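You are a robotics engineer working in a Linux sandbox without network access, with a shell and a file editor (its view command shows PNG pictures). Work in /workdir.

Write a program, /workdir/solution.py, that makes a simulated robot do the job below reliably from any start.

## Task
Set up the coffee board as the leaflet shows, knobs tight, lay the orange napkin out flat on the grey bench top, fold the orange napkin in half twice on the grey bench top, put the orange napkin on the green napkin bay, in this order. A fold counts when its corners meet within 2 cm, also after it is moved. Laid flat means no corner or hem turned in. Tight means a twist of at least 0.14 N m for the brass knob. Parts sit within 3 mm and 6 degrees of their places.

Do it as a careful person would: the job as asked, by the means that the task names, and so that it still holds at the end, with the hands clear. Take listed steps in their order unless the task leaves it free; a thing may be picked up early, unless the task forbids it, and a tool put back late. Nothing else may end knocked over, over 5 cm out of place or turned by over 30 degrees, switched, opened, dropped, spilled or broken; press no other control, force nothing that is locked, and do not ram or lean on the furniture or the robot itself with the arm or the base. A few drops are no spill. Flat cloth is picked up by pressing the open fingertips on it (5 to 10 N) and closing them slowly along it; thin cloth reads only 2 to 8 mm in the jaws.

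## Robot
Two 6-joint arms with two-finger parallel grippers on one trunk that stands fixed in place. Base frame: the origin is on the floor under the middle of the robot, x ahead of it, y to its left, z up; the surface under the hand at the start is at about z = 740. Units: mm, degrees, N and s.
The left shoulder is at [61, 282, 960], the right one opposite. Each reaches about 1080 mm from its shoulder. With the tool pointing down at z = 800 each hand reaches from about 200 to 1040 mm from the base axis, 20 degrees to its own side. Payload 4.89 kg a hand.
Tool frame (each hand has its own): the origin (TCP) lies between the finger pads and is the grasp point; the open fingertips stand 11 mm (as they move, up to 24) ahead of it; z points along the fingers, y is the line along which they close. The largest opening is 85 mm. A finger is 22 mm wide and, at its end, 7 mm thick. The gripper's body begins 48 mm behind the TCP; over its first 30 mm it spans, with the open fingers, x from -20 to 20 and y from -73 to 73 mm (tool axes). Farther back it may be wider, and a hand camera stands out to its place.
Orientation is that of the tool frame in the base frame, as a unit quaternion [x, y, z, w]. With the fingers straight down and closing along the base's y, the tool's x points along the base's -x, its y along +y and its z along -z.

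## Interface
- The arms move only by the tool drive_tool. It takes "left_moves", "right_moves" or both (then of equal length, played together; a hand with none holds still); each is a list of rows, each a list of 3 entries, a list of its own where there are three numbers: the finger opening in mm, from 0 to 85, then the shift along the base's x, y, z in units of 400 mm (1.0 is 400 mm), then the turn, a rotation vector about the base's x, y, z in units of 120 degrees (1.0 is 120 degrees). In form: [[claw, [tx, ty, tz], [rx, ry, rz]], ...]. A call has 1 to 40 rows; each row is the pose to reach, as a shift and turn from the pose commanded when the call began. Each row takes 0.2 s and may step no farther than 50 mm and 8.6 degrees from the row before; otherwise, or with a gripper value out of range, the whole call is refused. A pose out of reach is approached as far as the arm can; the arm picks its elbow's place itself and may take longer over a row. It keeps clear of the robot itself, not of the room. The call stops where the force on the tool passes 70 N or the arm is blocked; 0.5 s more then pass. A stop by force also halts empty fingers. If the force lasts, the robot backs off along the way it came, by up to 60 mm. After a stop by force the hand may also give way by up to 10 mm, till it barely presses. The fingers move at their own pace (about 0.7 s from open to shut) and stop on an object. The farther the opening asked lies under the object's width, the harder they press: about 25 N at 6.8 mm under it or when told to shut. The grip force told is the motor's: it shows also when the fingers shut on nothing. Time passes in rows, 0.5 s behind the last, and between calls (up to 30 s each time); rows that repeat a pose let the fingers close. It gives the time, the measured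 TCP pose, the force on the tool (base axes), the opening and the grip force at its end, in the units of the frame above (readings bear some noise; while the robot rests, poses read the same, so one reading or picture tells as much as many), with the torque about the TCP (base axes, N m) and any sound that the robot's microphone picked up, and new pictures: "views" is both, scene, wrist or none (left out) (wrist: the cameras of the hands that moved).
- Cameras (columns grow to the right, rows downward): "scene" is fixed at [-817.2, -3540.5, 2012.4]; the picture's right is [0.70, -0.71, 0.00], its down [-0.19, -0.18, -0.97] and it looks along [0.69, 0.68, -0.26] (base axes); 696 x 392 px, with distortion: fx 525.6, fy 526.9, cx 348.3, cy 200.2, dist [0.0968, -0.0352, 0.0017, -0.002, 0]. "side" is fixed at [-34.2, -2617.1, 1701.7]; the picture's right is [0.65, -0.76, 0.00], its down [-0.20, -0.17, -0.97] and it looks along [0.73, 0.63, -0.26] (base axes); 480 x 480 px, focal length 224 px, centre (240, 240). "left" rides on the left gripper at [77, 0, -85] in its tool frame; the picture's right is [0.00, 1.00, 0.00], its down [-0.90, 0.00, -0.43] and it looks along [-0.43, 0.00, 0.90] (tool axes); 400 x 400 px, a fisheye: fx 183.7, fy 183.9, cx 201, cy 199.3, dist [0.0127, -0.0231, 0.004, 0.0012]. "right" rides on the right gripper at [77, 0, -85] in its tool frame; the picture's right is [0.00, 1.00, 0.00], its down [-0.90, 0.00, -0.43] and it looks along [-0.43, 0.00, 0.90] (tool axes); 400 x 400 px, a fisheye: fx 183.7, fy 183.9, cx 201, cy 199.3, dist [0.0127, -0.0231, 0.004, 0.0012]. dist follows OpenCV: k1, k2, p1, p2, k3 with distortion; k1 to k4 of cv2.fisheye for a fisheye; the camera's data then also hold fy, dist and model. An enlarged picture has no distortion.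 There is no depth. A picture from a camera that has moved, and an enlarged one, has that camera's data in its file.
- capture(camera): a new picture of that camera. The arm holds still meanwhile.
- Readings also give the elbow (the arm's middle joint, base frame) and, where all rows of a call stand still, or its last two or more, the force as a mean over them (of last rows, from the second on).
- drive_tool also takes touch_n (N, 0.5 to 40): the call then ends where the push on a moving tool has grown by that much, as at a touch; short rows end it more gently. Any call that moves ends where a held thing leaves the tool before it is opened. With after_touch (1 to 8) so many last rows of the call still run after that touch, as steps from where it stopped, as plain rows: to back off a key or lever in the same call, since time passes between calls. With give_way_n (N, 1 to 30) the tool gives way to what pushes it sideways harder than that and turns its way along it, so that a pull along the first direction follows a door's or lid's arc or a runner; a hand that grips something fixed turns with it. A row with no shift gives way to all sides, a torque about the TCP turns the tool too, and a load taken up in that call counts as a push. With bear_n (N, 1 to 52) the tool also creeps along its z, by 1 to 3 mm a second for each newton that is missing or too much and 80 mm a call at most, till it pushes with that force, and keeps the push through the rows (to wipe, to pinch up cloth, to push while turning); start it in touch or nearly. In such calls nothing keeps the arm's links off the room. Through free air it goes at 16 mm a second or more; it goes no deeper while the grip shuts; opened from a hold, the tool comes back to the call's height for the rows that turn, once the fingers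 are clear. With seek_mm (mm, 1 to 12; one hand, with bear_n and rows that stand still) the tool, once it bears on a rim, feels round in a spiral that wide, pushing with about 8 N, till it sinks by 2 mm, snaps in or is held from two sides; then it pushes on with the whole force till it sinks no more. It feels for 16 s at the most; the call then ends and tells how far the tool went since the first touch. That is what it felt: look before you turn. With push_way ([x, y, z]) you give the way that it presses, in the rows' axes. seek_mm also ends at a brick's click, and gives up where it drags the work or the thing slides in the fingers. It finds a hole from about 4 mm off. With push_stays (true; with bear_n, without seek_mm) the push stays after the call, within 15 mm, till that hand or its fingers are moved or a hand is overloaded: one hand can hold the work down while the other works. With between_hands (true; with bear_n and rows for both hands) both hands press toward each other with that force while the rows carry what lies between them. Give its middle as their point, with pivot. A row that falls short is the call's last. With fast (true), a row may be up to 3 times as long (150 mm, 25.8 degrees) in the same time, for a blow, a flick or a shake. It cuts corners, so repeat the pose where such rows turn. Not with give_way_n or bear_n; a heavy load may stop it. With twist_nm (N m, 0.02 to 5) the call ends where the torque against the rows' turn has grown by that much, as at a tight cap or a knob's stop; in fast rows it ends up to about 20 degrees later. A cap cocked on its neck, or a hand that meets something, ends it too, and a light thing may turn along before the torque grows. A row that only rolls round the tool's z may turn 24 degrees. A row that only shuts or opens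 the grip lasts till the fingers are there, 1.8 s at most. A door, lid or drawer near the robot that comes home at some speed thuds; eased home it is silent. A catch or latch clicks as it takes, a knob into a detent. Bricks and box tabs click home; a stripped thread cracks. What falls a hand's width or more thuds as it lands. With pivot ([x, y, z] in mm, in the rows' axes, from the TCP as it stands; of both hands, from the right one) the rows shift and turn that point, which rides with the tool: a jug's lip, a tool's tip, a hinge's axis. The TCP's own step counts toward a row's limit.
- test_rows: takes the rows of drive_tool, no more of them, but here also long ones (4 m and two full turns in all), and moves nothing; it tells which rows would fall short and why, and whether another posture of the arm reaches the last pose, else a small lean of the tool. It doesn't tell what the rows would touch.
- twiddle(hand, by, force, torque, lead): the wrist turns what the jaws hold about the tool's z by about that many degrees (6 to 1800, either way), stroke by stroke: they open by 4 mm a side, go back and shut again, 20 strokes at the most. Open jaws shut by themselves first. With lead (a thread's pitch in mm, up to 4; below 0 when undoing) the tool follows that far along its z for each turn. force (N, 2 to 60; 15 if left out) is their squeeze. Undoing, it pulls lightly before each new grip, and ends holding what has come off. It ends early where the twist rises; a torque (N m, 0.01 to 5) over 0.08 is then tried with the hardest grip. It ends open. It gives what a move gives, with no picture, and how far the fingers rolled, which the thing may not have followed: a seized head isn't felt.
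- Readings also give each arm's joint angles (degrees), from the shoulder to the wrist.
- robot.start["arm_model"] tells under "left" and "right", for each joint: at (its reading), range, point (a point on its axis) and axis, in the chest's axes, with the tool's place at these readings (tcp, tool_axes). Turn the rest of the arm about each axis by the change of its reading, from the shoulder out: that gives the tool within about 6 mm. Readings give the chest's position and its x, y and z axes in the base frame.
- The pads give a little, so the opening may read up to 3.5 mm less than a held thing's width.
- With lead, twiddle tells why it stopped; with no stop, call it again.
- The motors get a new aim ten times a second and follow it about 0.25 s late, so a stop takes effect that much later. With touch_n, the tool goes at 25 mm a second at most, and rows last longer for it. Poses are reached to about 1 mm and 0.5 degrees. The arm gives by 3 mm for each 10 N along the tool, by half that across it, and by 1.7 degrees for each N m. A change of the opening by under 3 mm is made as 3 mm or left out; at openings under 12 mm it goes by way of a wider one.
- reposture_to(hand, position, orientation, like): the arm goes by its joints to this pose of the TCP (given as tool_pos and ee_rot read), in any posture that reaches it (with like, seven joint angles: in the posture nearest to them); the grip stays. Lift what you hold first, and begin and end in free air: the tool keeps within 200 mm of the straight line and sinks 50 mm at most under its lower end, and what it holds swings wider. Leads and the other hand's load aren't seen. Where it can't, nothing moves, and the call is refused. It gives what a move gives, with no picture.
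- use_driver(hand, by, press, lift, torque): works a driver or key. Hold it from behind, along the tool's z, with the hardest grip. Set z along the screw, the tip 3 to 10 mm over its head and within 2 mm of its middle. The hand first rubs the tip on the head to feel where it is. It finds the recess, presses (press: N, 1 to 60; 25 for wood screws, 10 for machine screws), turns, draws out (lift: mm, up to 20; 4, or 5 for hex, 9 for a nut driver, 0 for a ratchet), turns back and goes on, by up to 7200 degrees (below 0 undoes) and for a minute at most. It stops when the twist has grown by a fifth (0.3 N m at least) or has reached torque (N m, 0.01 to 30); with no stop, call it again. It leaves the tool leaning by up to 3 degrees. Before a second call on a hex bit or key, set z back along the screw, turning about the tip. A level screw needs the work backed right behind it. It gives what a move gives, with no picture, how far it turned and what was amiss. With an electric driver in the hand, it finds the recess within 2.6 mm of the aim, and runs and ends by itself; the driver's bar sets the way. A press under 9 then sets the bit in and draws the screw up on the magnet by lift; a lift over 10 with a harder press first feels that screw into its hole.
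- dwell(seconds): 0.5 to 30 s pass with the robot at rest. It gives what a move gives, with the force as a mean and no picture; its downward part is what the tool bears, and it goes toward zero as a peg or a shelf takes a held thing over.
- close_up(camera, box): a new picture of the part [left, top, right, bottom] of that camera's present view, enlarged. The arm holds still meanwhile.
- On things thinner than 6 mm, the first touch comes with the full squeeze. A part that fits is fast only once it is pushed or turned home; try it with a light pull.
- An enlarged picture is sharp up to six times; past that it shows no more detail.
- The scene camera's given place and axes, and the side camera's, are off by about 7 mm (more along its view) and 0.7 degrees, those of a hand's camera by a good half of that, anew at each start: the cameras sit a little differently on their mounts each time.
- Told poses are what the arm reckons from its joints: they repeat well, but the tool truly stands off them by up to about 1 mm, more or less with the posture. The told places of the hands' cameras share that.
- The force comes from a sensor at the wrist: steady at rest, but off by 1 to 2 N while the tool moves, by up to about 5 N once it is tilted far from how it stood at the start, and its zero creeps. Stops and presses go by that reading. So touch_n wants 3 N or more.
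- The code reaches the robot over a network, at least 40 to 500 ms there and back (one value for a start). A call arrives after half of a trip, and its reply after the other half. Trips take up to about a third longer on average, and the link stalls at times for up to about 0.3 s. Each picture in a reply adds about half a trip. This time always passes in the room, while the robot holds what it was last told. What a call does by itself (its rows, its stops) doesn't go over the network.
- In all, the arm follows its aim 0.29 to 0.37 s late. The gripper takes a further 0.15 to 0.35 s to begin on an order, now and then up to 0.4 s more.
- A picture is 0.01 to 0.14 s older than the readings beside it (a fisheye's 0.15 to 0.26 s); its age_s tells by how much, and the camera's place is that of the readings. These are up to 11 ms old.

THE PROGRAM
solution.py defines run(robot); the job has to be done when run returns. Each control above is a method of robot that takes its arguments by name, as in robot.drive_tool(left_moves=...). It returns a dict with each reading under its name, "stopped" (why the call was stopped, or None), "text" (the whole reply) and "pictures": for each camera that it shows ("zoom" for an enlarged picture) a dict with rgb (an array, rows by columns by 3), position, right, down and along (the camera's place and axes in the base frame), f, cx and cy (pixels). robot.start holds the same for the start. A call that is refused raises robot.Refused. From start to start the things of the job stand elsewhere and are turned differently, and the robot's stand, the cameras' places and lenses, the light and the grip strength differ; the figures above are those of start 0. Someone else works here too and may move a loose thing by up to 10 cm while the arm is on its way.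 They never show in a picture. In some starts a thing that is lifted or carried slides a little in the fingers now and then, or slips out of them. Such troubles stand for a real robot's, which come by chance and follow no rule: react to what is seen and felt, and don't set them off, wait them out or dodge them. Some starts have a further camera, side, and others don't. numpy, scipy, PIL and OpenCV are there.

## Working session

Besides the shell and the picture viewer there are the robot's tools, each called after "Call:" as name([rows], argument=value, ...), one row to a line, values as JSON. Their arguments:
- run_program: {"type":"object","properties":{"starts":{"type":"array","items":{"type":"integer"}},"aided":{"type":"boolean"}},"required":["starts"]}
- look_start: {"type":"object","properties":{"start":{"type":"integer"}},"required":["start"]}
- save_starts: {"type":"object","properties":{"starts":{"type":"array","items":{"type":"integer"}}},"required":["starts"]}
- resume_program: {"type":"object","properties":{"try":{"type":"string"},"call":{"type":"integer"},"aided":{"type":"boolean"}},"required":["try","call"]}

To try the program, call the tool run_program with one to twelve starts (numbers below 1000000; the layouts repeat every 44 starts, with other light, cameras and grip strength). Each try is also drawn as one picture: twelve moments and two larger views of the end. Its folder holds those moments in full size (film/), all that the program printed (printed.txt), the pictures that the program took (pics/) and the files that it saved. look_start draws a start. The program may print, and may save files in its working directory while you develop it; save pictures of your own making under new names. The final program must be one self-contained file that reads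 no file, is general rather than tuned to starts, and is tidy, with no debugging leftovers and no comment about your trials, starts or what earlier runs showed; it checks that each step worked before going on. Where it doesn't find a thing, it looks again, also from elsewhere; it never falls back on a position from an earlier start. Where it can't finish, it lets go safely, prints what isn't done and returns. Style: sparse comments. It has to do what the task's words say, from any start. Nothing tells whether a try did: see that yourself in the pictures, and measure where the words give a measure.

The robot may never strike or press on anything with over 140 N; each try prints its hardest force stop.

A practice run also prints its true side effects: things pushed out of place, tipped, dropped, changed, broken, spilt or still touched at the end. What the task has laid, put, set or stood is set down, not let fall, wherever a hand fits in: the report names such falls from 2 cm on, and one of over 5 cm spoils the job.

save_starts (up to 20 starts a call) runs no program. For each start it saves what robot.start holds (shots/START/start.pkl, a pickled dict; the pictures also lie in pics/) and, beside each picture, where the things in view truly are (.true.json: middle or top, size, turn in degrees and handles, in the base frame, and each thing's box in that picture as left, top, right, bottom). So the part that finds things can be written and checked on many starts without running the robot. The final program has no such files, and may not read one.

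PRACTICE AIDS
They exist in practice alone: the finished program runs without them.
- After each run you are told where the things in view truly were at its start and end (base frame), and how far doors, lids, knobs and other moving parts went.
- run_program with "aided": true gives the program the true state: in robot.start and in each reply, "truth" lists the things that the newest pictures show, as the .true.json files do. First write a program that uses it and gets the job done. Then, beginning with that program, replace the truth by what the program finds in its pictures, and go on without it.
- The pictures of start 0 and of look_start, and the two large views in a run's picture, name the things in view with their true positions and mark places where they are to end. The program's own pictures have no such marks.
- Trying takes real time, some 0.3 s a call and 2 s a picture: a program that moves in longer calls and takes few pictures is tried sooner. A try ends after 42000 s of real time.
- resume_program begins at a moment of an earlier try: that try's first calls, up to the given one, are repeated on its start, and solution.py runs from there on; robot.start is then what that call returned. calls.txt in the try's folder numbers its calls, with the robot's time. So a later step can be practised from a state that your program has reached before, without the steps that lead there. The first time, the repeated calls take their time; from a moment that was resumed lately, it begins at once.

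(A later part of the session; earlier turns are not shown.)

```bash
cd /workdir; cat src/i_napkin.py
```

```text
# ---------------------------------------------------------------- laying the napkin flat

def workplace(scene):
    """The middle of the bare bench beside the board, where both hands reach."""
    return np.array([scene.front + 165, scene.one(BOARD).place.pos[1] - 390, BENCH])


def nip(sheet, index, other, hand):
    """Point and yaw for a pinch with one finger on this tip of the outline and one as near as may be on the hem."""
    line = sheet.outline
    inward = unit(sum(unit(line[(index + by) % len(line)] - line[index]) for by in (-12, -7, 7, 12)))
    outer = line[index] + 11 * inward
    turns = np.arange(-75, 76, 5.0)
    bearings = heading(line[other] - line[index]) + turns
    firm = np.min([sheet.depth(outer + by * way(bearings)) for by in (25, 47)], 0)
    cramped = np.maximum(84 + 23.5 * np.cos(np.radians(turns)) - norm(line[other] - line[index]) / 2, 0)
    bearing = bearings[(np.minimum(firm, 9) - np.abs(turns) / 12 - cramped / 2).argmax()]
    return outer + 23.5 * way(bearing), wrap(bearing + 90 * hand.side)


def choose_hem(sheet, tried, chance):
    """The two tips of the outline that most likely end one hem, the left one first."""
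    line, (index, angles), options = sheet.outline, sheet.tips(), []
    for (a, angle_a), (b, angle_b) in itertools.permutations(zip(index, angles), 2):
        steps, chord = (b - a) % len(line), norm(line[a] - line[b])
        length = norm(np.diff(line[np.linspace(a, a + steps, 9).astype(int) % len(line)], axis=0)).sum()
        between = angles[((index - a) % len(line) > 0) & ((index - a) % len(line) < steps)]
        cost = (max(angle_a - 95, 0) + max(angle_b - 95, 0)) / 25 + np.maximum(135 - between, 0).sum() / 30
        cost += max(length - 285, 0) / 25 + max(255 - length, 0) / 60 + (length - chord) / 50
        cost += 1.5 * all(norm(tried - line[k]).min() < 55 for k in (a, b)) + max(205 - chord, 0) / 12
        cost += np.interp(sheet.share, (0.4, 0.8), (0.2, 4)) * (abs(line[a, 1] - line[b, 1]) < 0.43 * chord)
        options.append((cost + chance.uniform(0, 0.4), *sorted((a, b), key=lambda k: -line[k, 1])))
    if not options:
        raise Trouble("the napkin shows no corners")
    log('  hem', [(round(float(c), 1), line[a, :2].astype(int).tolist(), line[b, :2].astype(int).tolist()) for c, a, b in sorted(options)[:2]])  #dev
    return min(options)[1:]


def roomy(scene, pins, opening):
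    """Whether both hands can stand upright on these points together."""
    poses = {hand: (fingertips(point, 4), (yaw, 0)) for hand, (point, yaw) in pins.items()}
    return hands_apart(poses, opening) > 0 and all(
        hand.reaches(pos + 60 * UP, turn) and pos[0] > scene.front + 14 and scene.crowding(body(hand, pos, turn, opening)) < 0.3
        for hand, (pos, turn) in poses.items())


def farthest(scene, ys, height):
    """How far ahead both hands can hold the napkin at this height."""
    x = scene.front + 295
    while not all(hand.reaches(fingertips((x, y), height), (0, 0)) for hand, y in zip(scene.bot.hands, ys)) and x > 600:
        x -= 5
    return x


def lay_out(scene, sheet, tried, chance):
    """Lifts the napkin by two of its tips, draws it tight and lays it down trailing; tells where the tips now lie."""
    bot, front = scene.bot, scene.front
    ends = choose_hem(sheet, tried, chance)
    nips = {hand: nip(sheet, end, other, hand) for hand, end, other in zip(bot.hands, ends, ends[::-1])}
    left, right = sheet.outline[list(ends)]
    facing = heading(left - right) - 90
    ahead = (sheet.middle - left) @ way(facing) > 0
    sketch(scene, sheet, 'round', [point for point, _ in nips.values()])  #dev
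    if abs(facing) > 65 or not roomy(scene, nips, 40):
        goal = workplace(scene)
        squared = {hand: (goal + spin(-facing).apply(point - sheet.middle), yaw - facing) for hand, (point, yaw) in nips.items()}
        if norm(goal - sheet.middle) < 120 and not roomy(scene, squared, 44):
            hand = bot.hands[sheet.angles(24)[list(ends)].argmin()]
            pinch(scene, {hand: nips[hand]}, 40)
            put_down(scene)
            return np.zeros((1, 3))
        slide(scene, sheet, sheet.middle, goal, -facing)
        return goal + spin(-facing).apply(tried - sheet.middle)
    pinch(scene, nips, 40)
    for hand in [hand for hand in bot.hands if not has_cloth(hand)]:
        point, yaw = nips[hand]
        point = point + 8 * unit(sheet.middle - point)
        if hands_apart({hand: (fingertips(point), (yaw, 0)), hand.other: (hand.other.pos, hand.other.turn)}, 28) > 0:
            pinch(scene, {hand: (point, yaw)}, 56)
    check_cloth(bot.hands)
    held(scene, 'pinched')  #dev
    middle, left_y = (bot.left.pos + bot.right.pos) / 2, workplace(scene)[1] + 100
    apart = norm((bot.left.pos - bot.right.pos)[:2])
    y = left_y - max(apart / 2, 130)
    carry(bot, [(min(middle[0], front + 200), min(middle[1], y), 150), (front + 150, y, 310)])
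    apart += tauten(bot, 360 - apart)
    check_cloth(bot.hands)
    y, ys = left_y - apart / 2, (left_y, left_y - apart)
    if ahead:
        x = farthest(scene, ys, 255)
        carry(bot, [(x - 30, y, 300), (x, y, 255), (x, y, 255), (front + 40, y, 3)], step=25)
    else:
        x = farthest(scene, ys, 3)
        carry(bot, [(front - 40, y, 310), (front - 40, y, 130), (front + 50, y, 50), (x - 50, y, 20), (x, y, 3)], step=30)
    held(scene, 'laid')  #dev
    claws = [0] * 3 + [12] * 2 + list(range(16, 41, 4)) + [40] * 2
    bear({hand: [(claw, way(hand.turn[0] + 90 * hand.side) * claw / 2, 0) for claw in claws] for hand in bot.hands}, 4)
    lift_off(bot.hands)
    scene.napkin = at((workplace(scene)[0], y), BENCH)
    return np.array([at(hand.pos + [0, 15 * hand.side, 0], BENCH) for hand in bot.hands])


def span(ends):
    return norm((ends[0] - ends[1])[:2])


def stretch(scene, sheet, ends, length, turn=False):
    """Draws two corners apart, which takes out ripples and skew; if asked, then turns the napkin clockwise by a quarter."""
    ends = np.array([at(end, BENCH) for end in ends])
    middle, points = ends.mean(0), ends + 22 * unit(sheet.middle - ends)
    gain = unit(ends - ends[::-1]) * np.clip((length - span(ends)) / 2, 4, 28)
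    goal = workplace(scene) - [0, 35, 0]
    angle, shift = (-90 - sheet.place.yaw, goal - middle) if turn else (0.0, np.zeros(3))
    steps = [(s, 0.0) for s in ramp(norm(gain[0]) / 4)[:-2]] + [(1.0, s) for s in ramp(24)[3:] if turn or s == 1]
    paths = [[middle + s * shift + spin(s * angle).apply(point + drawn * own - middle) for drawn, s in steps]
             for point, own in zip(points, gain)]
    turns = [s * angle for _, s in steps]
    if abs(sheet.place.yaw) < 25 and all(roomy(scene, {hand: (path[k], turns[k] - angle / 2) for hand, path in zip(scene.bot.hands, paths)}, 16)
                                         for k in range(0, len(steps), 2)):
        pull(scene, paths, turns)
        scene.napkin = middle + shift
        return True
    slide(scene, sheet, sheet.middle, goal, -sheet.place.yaw)
    return False


def iron(scene, sheet, corner):
    """Strokes a corner that is turned over back out and presses its crease, while the other hand holds the napkin."""
    outward = way(heading(corner - sheet.middle))
    hand, yaw = scene.bot.hands[int(outward[1] < 0)], heading(outward)
    pins = {hand: (corner - 60 * outward, wrap(yaw - 90, 180)), hand.other: (corner - 280 * outward, wrap(yaw, 180))}
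    if abs(sheet.place.yaw) > 20 or not all(roomy(scene, {**pins, hand: (corner - by * outward, pins[hand][1])}, 30) for by in (60, 16)):
        return slide(scene, sheet, sheet.middle, workplace(scene) - [0, 35, 0], -sheet.place.yaw)
    log('  iron', corner)  #dev
    touch_down(scene, pins, 30)
    hand.other.shift([0, 0, 0], 5, bear_n=3, push_stays=True)
    move({hand: [(fingertips(corner - 16 * outward, 3, 30),), (None,)]}, step=5)
    bear({hand: [(30, np.zeros(3), 0)] * 10}, 5)
    lift_off(scene.bot.hands)


def look_on_bench(scene, reach=240):
    """Looks at the napkin, after drawing it back if it hangs over the bench's edge."""
    for _ in range(4):
        sheet = look(scene, reach)
        if not sheet.overhangs:
            break
        slide(scene, sheet, sheet.middle, sheet.middle + [65, 0, 0])
    return sheet


def faults(sheet, corners, ironed):
    """By how many mm the hems and corners, and the diagonals, fall short of a flat napkin's."""
    sides, diagonals = norm((corners - np.roll(corners, 1, 0))[:, :2]), norm((corners[:2] - corners[2:])[:, :2])
    log('   est', sides.round(), diagonals.round(), sheet.chamfers().round())  #dev
    return max(260 - 4.5 * ironed - sides.min(), sheet.chamfers().max() - 7.5, 200 * (0.95 - sheet.share)), 368 - diagonals.min()


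def flatten(scene):
    """Lays the napkin out until it shows four corners, then stretches it and wipes out one hem after another."""
    tried, chance = np.zeros((1, 3)), np.random.default_rng(int(scene.bot.now["time"]))
    touches, stalls, turned, drawn, ironed = 0, 0, False, False, False
    for attempt in range(70):
        try:
            sheet = look_on_bench(scene)
            side, angle = sheet.squareness()
            sketch(scene, sheet, 'look')  #dev
            if sheet.share > 0.68 and side > 190 and angle < 150:
                corners = sheet.corners()
                tucked, skewed = np.array(faults(sheet, corners, ironed)) > max(attempt - 32, 0) / 4
                if not tucked and not skewed:
                    return
                if touches < 16 and (touches or sheet.share > 0.84 or stalls > 1):
                    hem = min([0, 3], [1, 2], key=lambda pair: span(corners[pair]))
                    if touches in (9, 10, 13) and sheet.chamfers().max() > 6.5:
                        iron(scene, sheet, corners[sheet.chamfers().argmax()])
                        ironed = True
                    elif touches and not drawn and span(corners[hem]) < 258 and sheet.chamfers()[hem].max() < 7.5:
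                        stretch(scene, sheet, corners[hem], SIDE + 8)
                        drawn = True
                    elif turned and tucked and abs(sheet.place.yaw) < 15:
                        wipe_hem(scene, sheet)
                        turned = False
                    elif tucked and touches:
                        turned, drawn = stretch(scene, sheet, corners[::2], SIDE * 2 ** 0.5, True), False
                    else:
                        stretch(scene, sheet, min(corners[::2], corners[1::2], key=span), SIDE * 2 ** 0.5)
                    touches, tried = touches + 1, np.zeros((1, 3))
                    continue
                stalls += 1
            touches, turned, drawn, tried = 0, False, False, lay_out(scene, sheet, tried, chance)
        except Trouble:
            log(' trouble', why())  #dev
            put_down(scene)
    raise Lost("the napkin would not lie flat")


def put_down(scene):
    """Lays whatever of the napkin one hand still holds out lengthwise, and gets the hands clear."""
    holding = [hand for hand in scene.bot.hands if has_cloth(hand)][-1:]
    for hand in [hand for hand in scene.bot.hands if hand not in holding]:
        hand.go((None, None, max(hand.claw, 30)), (None,), (None,), (None,))
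        below = hand.pos[0] < scene.front + 20 and hand.pos[2] < BENCH + 60
        back = hand.pos + ([-15, 60 * hand.side, 0] if below else [0, 25 * hand.side, 0] - hand.rot.apply(50 * UP))
        hand.go((back,), (at(back, max(back[2], 900)),), (at(back, max(back[2], 960)), (0, 0, 0)), step=25)
    for hand in holding:
        scene.napkin = workplace(scene)
        hand.go((at(hand.pos, max(hand.pos[2], 900)), (0, 0, 0)))
        hand.go((within_reach(hand, fingertips(hand.pos, 400), (0, 0)),))
        park(scene, hand.other)
        hand.go(*[(within_reach(hand, fingertips(scene.napkin + [x, y * hand.side, 0], height), (0, 0)),)
                  for x, y, height in ((-115, -150, 400), (-115, -150, 345), (110, 100, 12))],
                (None, None, 30), (None,), (None,), (None,), step=35)
        hand.go((hand.pos + 100 * UP,), step=20)


def shake_out(scene, sheet, toward, level=0.0):
    """Lifts the folded napkin by a light pinch of its top layer on that side, so that it falls open."""
    hand, spots = scene.bot.left, sheet.grid.points(BENCH)[sheet.mask]
    spot = spots[(np.minimum(sheet.depth(spots), 36) - norm(spots - toward) / 4).argmax()]
    for opening, force in ((24, 2.5), (36, 4.5), (56, 7)):
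        if not has_cloth(hand):
            pinch(scene, {hand: (spot, 0)}, opening, level, force)
    check_cloth([hand])
    put_down(scene)


# ---------------------------------------------------------------- folding and stowing it

# The upper layers creep back when they are let go and carried, so each hand lays them this much farther in each fold.
CREEP = np.array([[(1, 0, 0), (5, 0, 0)], [(-2.5, 6.5, 0), (-2.5, 6.5, 0)]])


def folding_line(scene):
    """The y at which the napkin can be folded without the left arm coming near the coffee things."""
    left, board = scene.bot.left, scene.one(BOARD).place.pos[1]
    for y in np.arange(board - 480, board - 601, -10):
        pos, turn, _ = sidelong(left, (scene.front + 185, y + 110), 17, 1)
        if min(arm_room(scene, left, pos - frame(*turn).apply(back * UP), turn) for back in (0, 50)) > 8:
            break
    return y


def has_folds(sheet, count):
    """Whether the outline is that of a napkin neatly folded so many times."""
    sizes = np.sort(sheet.size) - [(SIDE, SIDE), (SIDE / 2, SIDE), (SIDE / 2, SIDE / 2)][count]
    return (np.abs(sizes) < 18).all() and sheet.share * SIDE ** 2 > 0.84 * sheet.size.prod()


def offer(scene, sheet, folds, hems, y):
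    """Turns the loose corners the given way and slides the near ones over the bench's edge; tells where all four lie."""
    for attempt in range(5):
        scene.hems = hems + sheet.place.yaw + 90 * round((scene.hems - hems - sheet.place.yaw) / 90) if folds else sheet.place.yaw
        turn = wrap(hems - scene.hems)
        depth = sheet.size[round((turn + sheet.place.yaw) / 90) % 2]
        goal = at((scene.front + 28 + depth / 2, y), BENCH)
        if abs(turn) < 3 + attempt and (np.abs(goal - sheet.place.pos) < (30, 15, 1)).all():
            break
        slide(scene, sheet, sheet.place.pos, goal, turn)
        sheet = look_on_bench(scene, (240, 200, 160)[folds])
        sketch(scene, sheet, 'lined')  #dev
        if not has_folds(sheet, folds):
            raise Trouble("the napkin lost its shape on the way")
    corners = sheet.corners()
    shift = [scene.front - 18 - corners[[0] if folds == 2 else [0, 3], 0].mean(), 0, 0]
    slide(scene, sheet, sheet.place.pos, sheet.place.pos + shift, -np.clip(sheet.place.yaw, -4, 4))
    corners = sheet.place.pos + shift + spin(-np.clip(sheet.place.yaw, -4, 4)).apply(corners - sheet.place.pos)
    judge(scene, 'edge', corners)  #dev
    return corners


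def far_corners(scene, expected):
    """Where the far corners lie, as seen by the hands that hold the near ones."""
    area = np.concatenate([ring(corner, 70, 8) for corner in expected])
    sheet = Sheet(scene, [close_up(hand, area) for hand in scene.bot.hands], expected.mean(0), 230)
    corners = np.array([sheet.corner(guess, outward) for guess, outward in zip(expected, unit(QUARTERS[1:3]))])
    sketch(scene, sheet, 'far', corners)  #dev
    judge(scene, 'expected', expected)  #dev
    judge(scene, 'far', corners)  #dev
    return corners


def fold(scene, sheet, folds):
    """Takes the near corners by their faces and turns them over onto the far ones."""
    hands = scene.bot.hands
    corners = offer(scene, sheet, folds, 90 * folds, folding_line(scene) + 64 * folds)
    near, far = corners[[0, 3]], corners[[1, 2]]
    tips = np.array(list(scoop(scene, dict(zip(hands, near)), 26 - 2 * folds).values()))
    held(scene, 'scooped')  #dev
    beyond = (near - tips) * [-1, 1, 0] - CREEP[folds]
    tips[:, 1] -= np.array([0.5, -0.5]) * (3 + 6 * folds)  # a taut hem would spring aside when it is let go

    def swing(spots, stops, step=25):
        move({hand: [sidelong(hand, spot + [x, 0, 0], height, flip) for x, height, flip in stops] + [(None,)]
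              for hand, spot in zip(hands, spots)}, step=step)
        check_cloth(hands)

    def landing(far):
        spots = far - beyond
        spots[:, 1] -= np.array([0.5, -0.5]) * max((spots - tips)[0, 1] - (spots - tips)[1, 1], 0)
        return spots * [1, 1, 0]

    swing(tips, [(0, 40, 0.08), (2, 90, 0.25), (2, 130, 0.44)])
    far = np.array([at(corner, BENCH) for corner in far]) - [58 + 18 * folds, 0, 0]
    swing(landing(far), [(-95, 118, 0.61), (-65, 100, 0.72)], 16)
    far = far_corners(scene, far)
    spots = landing(far)
    swing(spots, [(-45, 82, 0.78), (-12, 40, 0.94), (-3, 24, 1), (0, 17, 1)], 16)
    held(scene, 'placed')  #dev
    for hand, spot in zip(hands, spots):
        slip_out(hand, sidelong(hand, spot, 17, 1, 18))
        held(scene, 'out')  #dev
    stand_up(hands)
    scene.napkin, scene.hems = at(far.mean(0) - [65, 0, 0], BENCH), 45.0 * folds
    held(scene, 'free')  #dev


def hanging(point, rise, reach=168.0):
    """The stop that holds the folded napkin's diagonal at this rise over the point that its closed corner lies on."""
    diagonal = way(-45)
    rot = Rot.from_rotvec(np.cross(UP, diagonal) * np.interp(rise, (5, 90), (45, 88)), degrees=True) * frame(-76, 90, -90)
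    *turn, roll = turn_of(rot)
    pad = point + reach * (UP * np.sin(np.radians(rise)) - diagonal * np.cos(np.radians(rise))) + 14 * way(-135)
    return pad - rot.apply(tip(0) * UP), (*turn, wrap(roll + 90) - 90)


def stow(scene, sheet):
    """Carries the folded napkin by its four loose corners and lays it in the bay."""
    hand, board = scene.bot.left, scene.one(BOARD)
    recheck_board(scene, hand)
    corners = offer(scene, sheet, 2, 135, workplace(scene)[1])
    length = norm((corners[0] - corners[2])[:2])
    scoop(scene, {hand: corners[0]}, 28)
    held(scene, 'scooped')  #dev
    start, reach = at(corners[0] + length * way(-45), BENCH), length - 24
    end = board.place.world(BAY) + length / 2 * way(-45) + [13, -15, 0]
    over = at((scene.front + 70, end[1]), BENCH + 90)
    move({hand: [hanging(start, rise, reach) for rise in (10, 25, 45, 65, 80)] + [hanging(start + 80 * UP, 80, reach)]}, step=22)
    check_cloth([hand])
    held(scene, 'hanging')  #dev
    move({hand: [hanging(point, 80, reach) for point in (over, end + 80 * UP, end + 20 * UP)] + [(None,)] * 3}, step=35)
    check_cloth([hand])
    move({hand: [hanging(end + drag * way(-45), rise, reach) for rise, drag in ((72, 12), (55, 12), (38, 9), (20, 5), (5, 0))]
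          + [(None,)]}, step=14)
    held(scene, 'placed')  #dev
    slip_out(hand, (hand.pos + 7 * UP, None, 20))
    stand_up([hand])
    held(scene, 'free')  #dev


def look_in_bay(scene):
    """The napkin as it lies in the bay, or None."""
    hand, board = scene.bot.left, scene.one(BOARD)
    look_over(scene, hand, board.place.world(BAY), z=1000)
    view = close_up(hand, ring(board.place.world(BAY), 135))
    try:
        sheet = Sheet(scene, [view], board.place.world(BAY), 140, board)
    except Trouble:
        return None
    sketch(scene, sheet, 'bay')  #dev
    log('  bay', board.place.local(sheet.place.pos) - BAY, sheet.overhangs)  #dev
    return sheet


def corners_meet(scene, sheet, bearing, limit):
    """Whether the loose corners that point this way lie within the limit; if not, they get a second look after a press."""
    hand, outward = scene.bot.hands[int(wrap(bearing) < 0)], way(bearing + sheet.place.yaw)
    corner = at(sheet.corner(sheet.outline[(sheet.outline @ outward).argmax()], outward), sheet.level) - 12 * outward
    for yaws in ((), wrap(bearing, 180) * np.array([1, -1])):
        for yaw in yaws:
            touch_down(scene, {hand: (corner - 10 * outward, yaw)}, 16, level=sheet.level - BENCH + 2)
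            bear({hand: [(16, np.zeros(3), 0)] * 5}, 5)
            lift_off([hand], 45)
            held(scene, 'pressed')  #dev
        bring(scene, {hand: (corner + 45 * way(bearing) + 50 * UP, (wrap(bearing - 180), 0))}, 85)
        if gape(close_up(hand, ring(corner + 2 * UP, 42)), corner, bearing) < limit:
            return True
    return False


def is_neat(scene, sheet, folds, leeway):
    """Whether the corners of the last fold meet; in a napkin that is folded anew, old creases can pass for hems."""
    loose, limit = [((), 0), ((45, -45), 26 if leeway else 16), ((0,), 18 + leeway)][folds]
    bearings = [45 + 90 * round((scene.hems + by - 45 - sheet.place.yaw) / 90) for by in loose]
    return (folds < 2 or sheet.size.max() < 147 + leeway) and all(corners_meet(scene, sheet, bearing, limit) for bearing in bearings)


def lies_in_bay(scene, sheet):
    offset = norm((scene.one(BOARD).place.local(sheet.place.pos) - BAY)[:2]) if sheet else np.inf
    return offset < 22 and has_folds(sheet, 2) and sheet.size.max() < 151


def settle(scene, leeway):
    """Tells whether the napkin lies neatly in the bay; one that lies there badly is taken back to the bench."""
    hand, bay, sheet = scene.bot.left, scene.one(BOARD).place.world(BAY), look_in_bay(scene)
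    if lies_in_bay(scene, sheet):
        neat, sheet = corners_meet(scene, sheet, 135, 16.5 + leeway), look_in_bay(scene)
        if neat and lies_in_bay(scene, sheet):
            return True
    if sheet:
        shake_out(scene, sheet, bay + [-20, 30, 0], 14)
    return False


def fold_and_stow(scene):
    """Each step begins with a look; a napkin that has lost its shape, or whose corners gape, is laid flat anew."""
    scene.napkin, folds, leeway = scene.cloth.mean(0) if len(scene.cloth) else workplace(scene), None, 0.0
    scene.cloth = np.zeros((0, 3))
    for _ in range(40):
        try:
            if folds == 3:
                if settle(scene, leeway):
                    return
                folds, leeway = None, min(leeway + 1, 3.5)
            if folds is None:
                flatten(scene)
                log('FLAT', scene.bot.now['time'])  #dev
                folds = 0
            sheet = look_on_bench(scene, (240, 200, 160)[folds])
            sketch(scene, sheet, f'folds {folds}')  #dev
            if not has_folds(sheet, folds):
                folds = None
            elif not is_neat(scene, sheet, folds, leeway):
                folds, leeway = None, min(leeway + 1, 3.5)
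                shake_out(scene, sheet, sheet.middle + [100, 150, 0])
            elif folds < 2:
                fold(scene, sheet, folds)
                folds += 1
            else:
                stow(scene, sheet)
                folds = 3
        except Trouble:
            log(' trouble', why())  #dev
            put_down(scene)
    raise Lost("the napkin could not be folded neatly")
```

```bash
cd /workdir; cat src/h_cloth.py src/j_job.py
```

```text
# ---------------------------------------------------------------- seeing cloth

SIDE = 272.0
QUARTERS = np.array([(-1, 1, 0), (1, 1, 0), (1, -1, 0), (-1, -1, 0)], float)  # near left, far left, far right, near right


def largest(mask):
    labels, count = ndimage.label(ndimage.binary_opening(mask))
    return ndimage.binary_fill_holes(labels == np.bincount(labels[labels > 0]).argmax()) if count else labels > 0


class Sheet:
    """The napkin as some pictures show it, laid out on the level that it lies on."""

    def __init__(self, scene, views, centre, reach=330, board=None):
        self.views, self.grid = views, Grid.around(centre, reach, 1.5)
        self.level = BENCH + (12 if board else 2)
        points = self.grid.points(self.level)
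        ground = np.abs(board.place.local(points) - BAY)[..., :2].max(-1) < 88 if board else points[..., 0] > scene.front + 5
        seen = [scene.open_to(view, points, [board]) & ground for view in views]
        self.masks = [largest(known & (likeness(view.tones(points), "orange") > 0.9)) for view, known in zip(views, seen)]
        self.mask = largest(np.any(self.masks, 0) & np.all([mask | ~known for mask, known in zip(self.masks, seen)], 0))
        self.share = self.mask.sum() * (self.grid.pitch / SIDE) ** 2
        if self.share < 0.04:
            raise Trouble("the napkin is not where it was")
        fringe = ndimage.binary_dilation(self.mask, iterations=2)
        self.overhangs, self.cut = (fringe & ~ground).sum() > 10, (fringe & ground & ~np.any(seen, 0)).sum() > 10
        self.depths = ndimage.distance_transform_edt(self.mask) * self.grid.pitch
        self.middle = at(points[self.mask].mean(0), BENCH)
        cells = max(cv2.findContours(self.mask.astype(np.uint8), cv2.RETR_EXTERNAL, cv2.CHAIN_APPROX_NONE)[0], key=len)[:, 0]
        line = self.grid.place(ndimage.gaussian_filter1d(cells[:, ::-1].astype(float), 1.0, 0, mode="wrap"), BENCH)
        run = np.cumsum(norm(line - np.roll(line, 1, 0)))
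        line = np.column_stack([np.interp(np.arange(0, run[-1], 2.0), run, c, period=run[-1]) for c in line.T])
        self.outline = line if np.cross(line, np.roll(line, -1, 0))[:, 2].sum() > 0 else line[::-1]
        centre, size, angle = cv2.minAreaRect(line[:, :2].astype(np.float32))
        self.place = Place(at(centre, BENCH), wrap(angle, 90))
        self.size = np.array(size[::-1] if round((angle - self.place.yaw) / 90) % 2 else size)

    def depth(self, points):
        """How far points lie inside the outline."""
        return self.grid.read(self.depths, np.reshape(points, (-1, 3)))

    def angles(self, span):
        """The outline's inner angle at each of its points, between its neighbours this far away."""
        ahead, behind = (np.roll(self.outline, by, 0) - self.outline for by in (-span // 2, span // 2))
        return (heading(behind.T) - heading(ahead.T)) % 360

    def tips(self):
        """Where on the outline it comes to a point, and at what angle."""
        angles = (self.angles(16) + self.angles(40)) / 2
        index = np.flatnonzero((angles < 150) & (angles <= ndimage.minimum_filter1d(angles, 25, mode="wrap")))
        return index, angles[index]

    def corner(self, guess, outward):
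        """The farthest point of the cloth in that direction near the guess; two pictures give its height."""
        found = []
        for view, mask in zip(self.views, self.masks):
            points = self.grid.place(np.argwhere(mask), self.level)
            points = points[norm((points - guess)[:, :2]) < 50]
            if len(points):
                far = points @ outward
                point = points[far > far.max() - 1.5].mean(0) + 0.7 * outward
                if view.shows(ring(point, 7, 8)).all():
                    found.append((point, (view.eye - point) / (view.eye[2] - self.level)))
        if not found:
            raise Trouble("a corner of the napkin is hidden")
        (a, up_a), (b, up_b) = found[0], found[-1]
        rise = np.clip((a - b) @ (up_b - up_a) / ((up_b - up_a) @ (up_b - up_a) + 1e-3), -1, 25)
        return (a + b + rise * (up_a + up_b)) / 2

    def corners(self):
        outwards = unit(self.place.rot.apply(QUARTERS))
        return np.array([self.corner(self.outline[(self.outline @ outward).argmax()], outward) for outward in outwards])

    def chamfers(self):
        """How far each corner falls short of the point where its two hems would meet."""
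        shorts = []
        for outward in unit(self.place.rot.apply(QUARTERS)):
            line = np.roll(self.outline, -(self.outline @ outward).argmax(), 0)
            hems = line[9:24], line[-24:-9]
            normals = [np.cross(hem[-1] - hem[0], UP)[:2] for hem in hems]
            meeting = np.linalg.lstsq(normals, [normal @ hem.mean(0)[:2] for normal, hem in zip(normals, hems)], rcond=0.05)[0]
            shorts.append((meeting - line[0, :2]) @ outward[:2])
        return np.array(shorts)

    def squareness(self):
        """The shortest side, and the bluntest corner's angle."""
        index = (self.outline @ self.place.rot.apply(QUARTERS).T).argmax(0)
        corners = self.outline[index]
        return norm(corners - np.roll(corners, 1, 0)).min(), self.angles(30)[index].max()


def gape(view, corner, bearing):
    """How far apart the layers' corners lie in a close view from outside, in which each hem shows as a dark line."""
    points = Grid.around(corner, 60, 0.25).points(corner[2])
    lines = 1.7 * ndimage.gaussian_laplace(np.log(view.rgb[..., 0] + 10), 1.3)
    tones = ndimage.gaussian_filter(view.tones(points), (1, 1, 0))
    cloth = largest(view.shows(points) & (tones[..., 1] > 0.3) & (tones[..., 1] + tones[..., 2] > -0.15))
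    top = largest(ndimage.binary_erosion(cloth & (view.sample(view.project(points), lines) < 0.02), iterations=2))
    if not top.any():
        raise Trouble("the napkin's corners are hidden")
    tips = np.array([points[layer][(points[layer] @ way(bearing + by)).argmax()] + blur * way(bearing)
                     for layer, by, blur in ((cloth, -25, 0), (cloth, 0, 0), (cloth, 25, 0), (top, 0, 1.5))])
    gape.last = cloth, top, tips  #dev
    gaped(view, bearing, norm(tips[:, None] - tips).max())  #dev
    return norm(tips[:, None] - tips).max()


# ---------------------------------------------------------------- moving the hands on cloth

def fingertips(point, height=0.0, opening=0.0):
    """The TCP that puts the upright fingertips this high over a point of the bench."""
    return at(point, BENCH + height + tip(opening))


def bulk(hand, pos, turn, opening=0.0):
    """The hand, wrist and forearm as balls (x, y, z, radius)."""
    rot, half = frame(*turn), opening / 2
    balls = np.array([(0, 0, 10, 14 + half), (0, 0, -35, 36 + half), (0, 39 + half / 4, -62, 27), (0, -39 - half / 4, -62, 27),
                      (-35, 0, -100, 28), (45, 0, -100, 28), (80, 0, -100, 26), (0, 0, -150, 48), (0, 0, -hand.length, 64)], float)
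    balls[:, :3] = rot.apply(balls[:, :3]) + pos
    joint = hand.posture(pos, rot)[3]
    back = unit(hand.base + 450 * UP - joint)
    arm = [(*point, 62) for point in ((joint + balls[-1, :3]) / 2, joint, joint + 110 * back, joint + 220 * back)]
    return np.r_[balls, arm]


def hands_apart(poses, opening):
    """The gap between the two arms in these poses."""
    a, b = (bulk(hand, pos, turn, opening) for hand, (pos, turn) in poses.items())
    return (norm(a[:, None, :3] - b[:, :3]) - a[:, None, 3] - b[:, 3]).min()


def arm_room(scene, hand, pos, turn):
    """The gap between the wrist or forearm and the nearest thing."""
    balls = bulk(hand, pos, turn)[7:]
    return min((np.hypot(*np.maximum(thing.gaps(balls[:, :3]), 0)) - balls[:, 3:]).min() for thing in scene.things)


def move(stops, step=48.0):
    """Takes one hand or both through their stops, and makes sure that they got there."""
    hand, options = next(iter(stops)), dict(step=step, on_cloth=True)
    guarded(hand.bot.together(*map(stops.get, hand.bot.hands), **options) if len(stops) == 2 else hand.go(*stops[hand], **options))
    for hand, own in stops.items():
        goals = [stop[0] for stop in own if stop[0] is not None]
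        if goals and norm(hand.pos - goals[-1]) > 12:
            log('SHORT', hand.name, hand.pos, goals[-1], hand.turn, hand.bot.now[hand.name + '_joint angles'])  #dev
            raise Trouble(f"the {hand.name} hand did not get to its place")


def bring(scene, poses, opening):
    """Brings one hand or both to poses (position, turn); an idle hand makes way."""
    for hand in [hand for hand in poses if hand.other not in poses and hand.other.claw > 0]:
        if abs(hand.other.pos[1] - poses[hand][0][1]) < 400 or abs(hand.other.pos[1] - hand.pos[1]) < 250:
            park(scene, hand.other)
    move({hand: way_to(scene, hand, pos, turn, opening) for hand, (pos, turn) in poses.items()})


def clings(hand):
    """Whether cloth hangs from the open fingers: it then shows under the same fingertip whichever way the hand faces."""
    under = np.array([dots((-10, 0, 10), side * np.array([30, 42, 54]), z) for side in (1, -1) for z in (30, 45, 60)])
    shares = []
    for yaw in (140, 70, 0):
        move({hand: [(None, (yaw * hand.side, 0)), (None,), (None,)]})
        tones = picture(hand).tones(tool(hand).world(under.reshape(2, -1, 3)))
        shares.append(((likeness(tones, "orange") > 0.9) & (tones[..., 1] + tones[..., 2] > -0.15)).mean(1))
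    log('   clings', hand.name, np.array(shares).T.ravel())  #dev
    return np.min(shares, 0).max() > 0.2


def unsnag(scene, hand):
    """Trails the clinging napkin on the bench, and draws the finger out lengthwise while the other hand holds it."""
    outward, inward = np.array([0, hand.side, 0]), -90 * hand.side
    scene.napkin = spot = workplace(scene) - [0, 70, 0] - 55 * outward
    park(scene, hand.other)
    move({hand: [(within_reach(hand, fingertips(spot + by * outward, height), (inward, 0)), (inward, 0), 0)
                 for by, height in ((-115, 380), (-115, 250), (145, 25))]}, step=30)
    held(scene, 'trailed')  #dev
    pinch(scene, {hand.other: (spot, -inward)}, 56)
    hand.go((spot + 140 * (outward + UP), (inward, 45), 30), (spot + 300 * (outward + UP),), step=10)
    held(scene, 'pulled')  #dev
    move({hand.other: [(None, None, 40)] + [(None,)] * 4})
    stand_up(scene.bot.hands)


def look(scene, reach=240):
    """Finds the napkin on the bench, with one camera on either side above it."""
    spots = [(scene.front + 170, scene.one(BOARD).place.pos[1] + y) for y in (-400, -650, -150, 100)]
    for _ in range(8):
        centre = at(scene.napkin, BENCH)
        above = at(np.maximum(centre + [20, 0, 0], [scene.front + 100, -np.inf, 0]), 1040)
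        bring(scene, {hand: (within_reach(hand, above + [0, 150 * hand.side, 0], (0, 0)), (0, 0)) for hand in scene.bot.hands}, 85)
        try:
            sheet = Sheet(scene, [close_up(hand, ring(centre, reach)) for hand in scene.bot.hands], centre, reach + 90)
        except Trouble:
            sheet = None
        lying = sheet and np.all(sheet.masks, 0).sum() > 0.7 * np.any(sheet.masks, 0).sum()
        snagged = [hand for hand in scene.bot.hands if not lying and clings(hand)]
        if snagged:
            unsnag(scene, snagged[0])
        elif sheet:
            scene.napkin = sheet.middle
            if not sheet.cut or reach > 300:
                return sheet
        elif reach > 300:
            scene.napkin, spots = spots[0], spots[1:] + spots[:1]
        reach = min(reach + 110, 320)
    raise Lost("the napkin is not to be found on the bench")


def touch_down(scene, pins, opening, height=50, level=0.0):
    """Stands the fingertips just over the cloth; pins gives each hand its point and yaw."""
    bring(scene, {hand: (fingertips(point, level + height), (yaw, 0)) for hand, (point, yaw) in pins.items()}, opening)
    move({hand: [(fingertips(point, level + 3, opening),), (None,)] for hand, (point, _) in pins.items()}, step=20)


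def bear(paths, force):
    """Presses down along paths of (opening, level shift, turn)."""
    for hand, rows in paths.items():
        hand.claw, hand.turn[0] = float(rows[-1][0]), hand.turn[0] + rows[-1][2]
    moves = {hand.name + "_moves": [[float(claw), list(at(shift, 0) / 400), [0, 0, turn / 120]] for claw, shift, turn in rows]
             for hand, rows in paths.items()}
    guarded(hand.bot.call("drive_tool", **moves, bear_n=force))


def lift_off(hands, height=60):
    move({hand: [(hand.pos + 14 * UP,), (hand.pos + height * UP,)] for hand in hands}, step=15)


def ramp(count):
    """Shares of a move in so many steps, with a rest before and after."""
    count = int(np.clip(np.ceil(count), 1, 35))
    return np.r_[0, 0, 0, np.arange(1, count + 1) / count, 1, 1]


def slide(scene, sheet, centre, goal, turn=0.0):
    """Presses on the napkin and takes it along: its point centre goes to the goal, and it turns about it."""
    def moved(points, share):
        return centre + (goal - centre) * share + spin(turn * share).apply(points - centre)

    centre, goal, best = at(centre, BENCH), at(goal, BENCH), (-np.inf,)
    spots = sheet.grid.points(BENCH)[::5, ::5][sheet.mask[::5, ::5]]
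    lead = (spots - sheet.middle) @ (goal - centre) / (norm(goal - centre) + 3 * abs(turn) + 1e-6)
    room = np.min([thing.gaps(spots)[0].min(-1) for thing in scene.things], 0)
    for yaw in np.arange(-75, 91, 15.0):
        firm = np.min([sheet.depth(spots + by * way(yaw + 90)) for by in (-44, 44)], 0)
        merit = 4 * np.minimum(firm, 24) + 5 * np.minimum(room, 70) + 0.3 * lead - 0.2 * norm(spots - sheet.middle)
        merit -= abs(yaw + turn / 2) / 30 + 5 * np.maximum(scene.front + 22 + 44 * abs(way(yaw + turn)[1]) - moved(spots, 1)[:, 0], 0)
        best = max(best, (merit.max(), yaw, merit.argmax()))
    yaw, spot = best[1], spots[best[2]]
    poses = [(fingertips(moved(spot, share), 3, 80), (yaw + turn * share, 0)) for share in np.linspace(0, 1, 12)]
    hand = max(scene.bot.hands, key=lambda hand: min(hand.posture(pos, frame(*lean))[0] for pos, lean in poses))
    blocked = np.isinf([scene.crowding(body(hand, *pose, 80)) for pose in poses])
    if blocked.any():
        if not blocked[0]:
            pinch(scene, {hand: (spot, yaw)}, 56)
        raise Trouble("the napkin has to be lifted past something")
    touch_down(scene, {hand: (spot, yaw)}, 80, 75)
    count = int(norm(goal - centre) / 330) + 1
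    for part in range(count):
        shares = (part + ramp(max(norm(moved(spot, 1) - spot) / 10, abs(turn) / 6) / count)) / count
        bear({hand: [(80, moved(spot, share) - moved(spot, shares[0]), turn * (share - shares[0])) for share in shares]}, 4)
    lift_off([hand])
    scene.napkin, scene.hems = moved(sheet.middle, 1), scene.hems + turn


def pull(scene, paths, turns):
    """Both hands press on the napkin and take two of its points along their paths, turning as they go."""
    hands = scene.bot.hands
    touch_down(scene, {hand: (path[0], -turns[-1] / 2) for hand, path in zip(hands, paths)}, 16)
    bear({hand: [(16, point - path[0], turn) for point, turn in zip(path, turns)] for hand, path in zip(hands, paths)}, 5)
    log('  pull', turns[-1], [hand.force for hand in hands])  #dev
    lift_off(hands)


def wipe_hem(scene, sheet):
    """Slides the near hem over the bench's edge and back, which unrolls whatever is tucked under it."""
    hand, centre = scene.bot.right, sheet.place.pos
    for lead, goal in ((-25, scene.front + sheet.size[0] / 2 - 65), (sheet.size[0] / 2 - 55, workplace(scene)[0])):
        shift = np.array([goal - centre[0], 0, 0])
        touch_down(scene, {hand: (centre + [lead, 0, 0], 0)}, 80)
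        bear({hand: [(80, s * shift, 0) for s in ramp(norm(shift) / 11)]}, 4)
        lift_off([hand])
        scene.napkin = centre = centre + shift


def has_cloth(hand):
    return hand.claw == 0 and 0.7 < hand.width < 14


def check_cloth(hands):
    if not all(map(has_cloth, hands)):
        raise Trouble("the napkin slipped out of the fingers")


def pinch(scene, nips, opening, level=0.0, force=7.0):
    """Gathers the cloth under the fingertips; where there is room the inner finger stays, so as not to pull against the other hand."""
    inward = {hand: way(yaw - 90 * hand.side) for hand, (_, yaw) in nips.items()}
    creep = (len(nips) - 1) / 2
    while creep > 0 and hands_apart({hand: (fingertips(point + creep * opening * inward[hand]), (yaw, 0))
                                     for hand, (point, yaw) in nips.items()}, 0) < 0:
        creep -= 0.0625
    touch_down(scene, nips, opening, level=level)
    claws = [opening] * 5 + list(range(opening - 4, 2, -4)) + [0] * 4
    bear({hand: [(claw, inward[hand] * (opening - claw) * creep, 0) for claw in claws] for hand in nips}, force)
    move({hand: [(hand.pos + 14 * UP,), (None,)] for hand in nips}, step=7)
    log('  pinch', opening, creep, [(hand.name, hand.width, hand.force[1]) for hand in nips])  #dev


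def tauten(bot, most):
    """Draws the hands apart until the cloth between them is tight; tells how far they went in all."""
    across, before = unit(at(bot.left.pos - bot.right.pos, 0)), norm(bot.left.pos - bot.right.pos)
    steps = np.linspace(0, most / 2, int(np.clip(most / 4, 2, 40)) + 1)[1:]
    bot.call("drive_tool", **{hand.name + "_moves": [[0, list(across * hand.side * step / 400), [0, 0, 0]] for step in steps]
                              for hand in bot.hands}, touch_n=3)
    log('  taut', before, norm(bot.left.pos - bot.right.pos), [(hand.width, hand.force[1]) for hand in bot.hands])  #dev
    return norm(bot.left.pos - bot.right.pos) - before


def carry(bot, stops, step=35.0):
    """Moves the cloth between the upright hands through stops (x, y, fingertip height), turning it to face ahead."""
    across, middle = at(bot.left.pos - bot.right.pos, 0), (bot.left.pos + bot.right.pos) / 2
    now, paths = np.r_[middle - fingertips((0, 0)), heading(across) - 90], {hand: [] for hand in bot.hands}
    first = now[3]
    for stop in stops:
        goal = np.r_[stop, 0]
        for state in np.linspace(now, goal, int(abs(now[3]) / 12) + 2)[1:]:
            for hand in bot.hands:
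                point = at(state, 0) + hand.side * norm(across) / 2 * way(state[3] + 90)
                paths[hand].append((fingertips(point, state[2]), (hand.turn[0] + state[3] - first, 0)))
        now = goal
    move({hand: path + [(None,)] for hand, path in paths.items()}, step=step)


def slip_out(hand, opened):
    """Opens the fingers to this stop, and draws them lengthwise from under the cloth."""
    move({hand: [opened] + [(None,)] * 3})
    move({hand: [(hand.pos - hand.rot.apply(50 * UP),)]}, step=12)


def stand_up(hands):
    move({hand: [(at(hand.pos, max(hand.pos[2], 900)),), (at(hand.pos, max(hand.pos[2], 960)), (0, 0, 0))] for hand in hands})


# ---------------------------------------------------------------- gripping cloth by its faces

def sidelong(hand, point, height, flip=0.0, opening=0.0):
    """The stop that puts the lower pad's tip there, the hand lying along the bench's edge; flip 1 turns it over."""
    across = np.interp(point[1] * hand.side, (-190, -90), (1, 0))  # reaching across, the wrist nears the bench and its stop
    turn = (-hand.side * (76 + 28 * flip), 54 - 5 * across, -hand.side * (90 + (165 - 12 * across) * flip))
    below = frame(*turn[:2]).apply([opening / 2, 0, tip(opening)])
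    return at(point, BENCH + height) - below, turn, opening


def scoop(scene, corners, depth):
    """Takes corners that hang over the bench's front edge between the pads; tells where the pads' tips are."""
    tips = {hand: np.array([scene.front - 13, corner[1] - hand.side * depth, BENCH]) for hand, corner in corners.items()}
    clear = {hand: point + [0, hand.side * (depth + 25), 0] for hand, point in tips.items()}
    halfway = {hand: (at(point + [20, 45 * hand.side, 0], 900), (-41 * hand.side, 25, -45 * hand.side)) for hand, point in clear.items()}
    bring(scene, halfway, 78)
    move({hand: [sidelong(hand, point, 50, 0, 78), (None,)] for hand, point in clear.items()}, step=40)
    move({hand: [sidelong(hand, clear[hand], -44, 0, 78), sidelong(hand, point, -44, 0, 78), (None,)]
          for hand, point in tips.items()}, step=15)
    move({hand: [sidelong(hand, point, 0, 0, 78), (None,)] +
          [sidelong(hand, point, 2, 0, opening) for opening in (64, 50, 37, 24, 12, 0, 0, 0, 0)]
          for hand, point in tips.items()}, step=8)
    log('  scoop', [(hand.width, hand.force) for hand in tips])  #dev
    if not all(map(has_cloth, tips)):
        move({hand: [sidelong(hand, point, 0, 0, 78)] * 4 + [sidelong(hand, point, -30, 0, 78)] for hand, point in tips.items()}, step=15)
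        raise Trouble("a corner of the napkin missed the pads")
    return tips
# ---------------------------------------------------------------- the whole job

def clear_bench(scene):
    """Sets the post holder aside if it stands where the napkin is to lie."""
    holder, line = scene.one(HOLDER), scene.front + 350
    follow_holder(scene)
    scene.note_cloth(picture(scene.bot.right))
    depth = np.ptp(holder.place.world(HOLDER.shell)[:, 0]) / 2
    if holder.place.pos[0] - depth < line:
        spots = [at((line + depth + 10, holder.place.pos[1] - by), BENCH) for by in range(0, 250, 50)]
        relocate(scene, holder, [Place(spot, holder.place.yaw) for spot in spots if scene.room_for(holder, spot, holder.place.yaw) > 15])


def let_go(scene):
    """Lowers whatever a hand still holds until it bears, opens the hand and takes it up."""
    for hand in scene.bot.hands:
        if hand.claw <= hand.width - 0.7 and hand.pos[2] < 1150:
            hand.go((at(hand.pos, BENCH + 30),), step=5, touch_n=5)
        hand.grip(min(hand.width + 16, 85))
        hand.go((at(hand.pos, max(hand.pos[2], 1000)),), (None, (0, 0), 85), step=20)


def tidy_up(scene):
    for holder in [holder for holder in scene.all(HOLDER) if holder.home is not None]:
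        relocate(scene, holder, [holder.home])
    for hand in scene.bot.hands:
        park(scene, hand)


def carry_out(scene, job, *steps):
    """Does the steps of one part of the job; if it cannot, it says so."""
    try:
        for step in steps:
            step(scene)
            log('DONE', step.__name__, scene.bot.now['time'])  #dev
            step is set_up_board and board_done(scene)  #dev
    except (Trouble, Lost, ValueError, IndexError, cv2.error) as reason:
        log('TROUBLE', repr(reason), '' if isinstance(reason, (Trouble, Lost)) else traceback.format_exc()[-900:])  #dev
        print(f"Not done: {job} ({reason}).")
        return False
    return True


def run(robot):
    scene = Scene(Bot(robot))
    napkin = "laying the napkin flat, folding it twice and putting it on its bay"
    if not (carry_out(scene, f"setting up the coffee board, {napkin}", survey, set_up_board)
            and carry_out(scene, napkin, clear_bench, fold_and_stow)):
        carry_out(scene, "letting go", let_go)
    if not carry_out(scene, "tidying up", tidy_up):
        carry_out(scene, "letting go", let_go)
```

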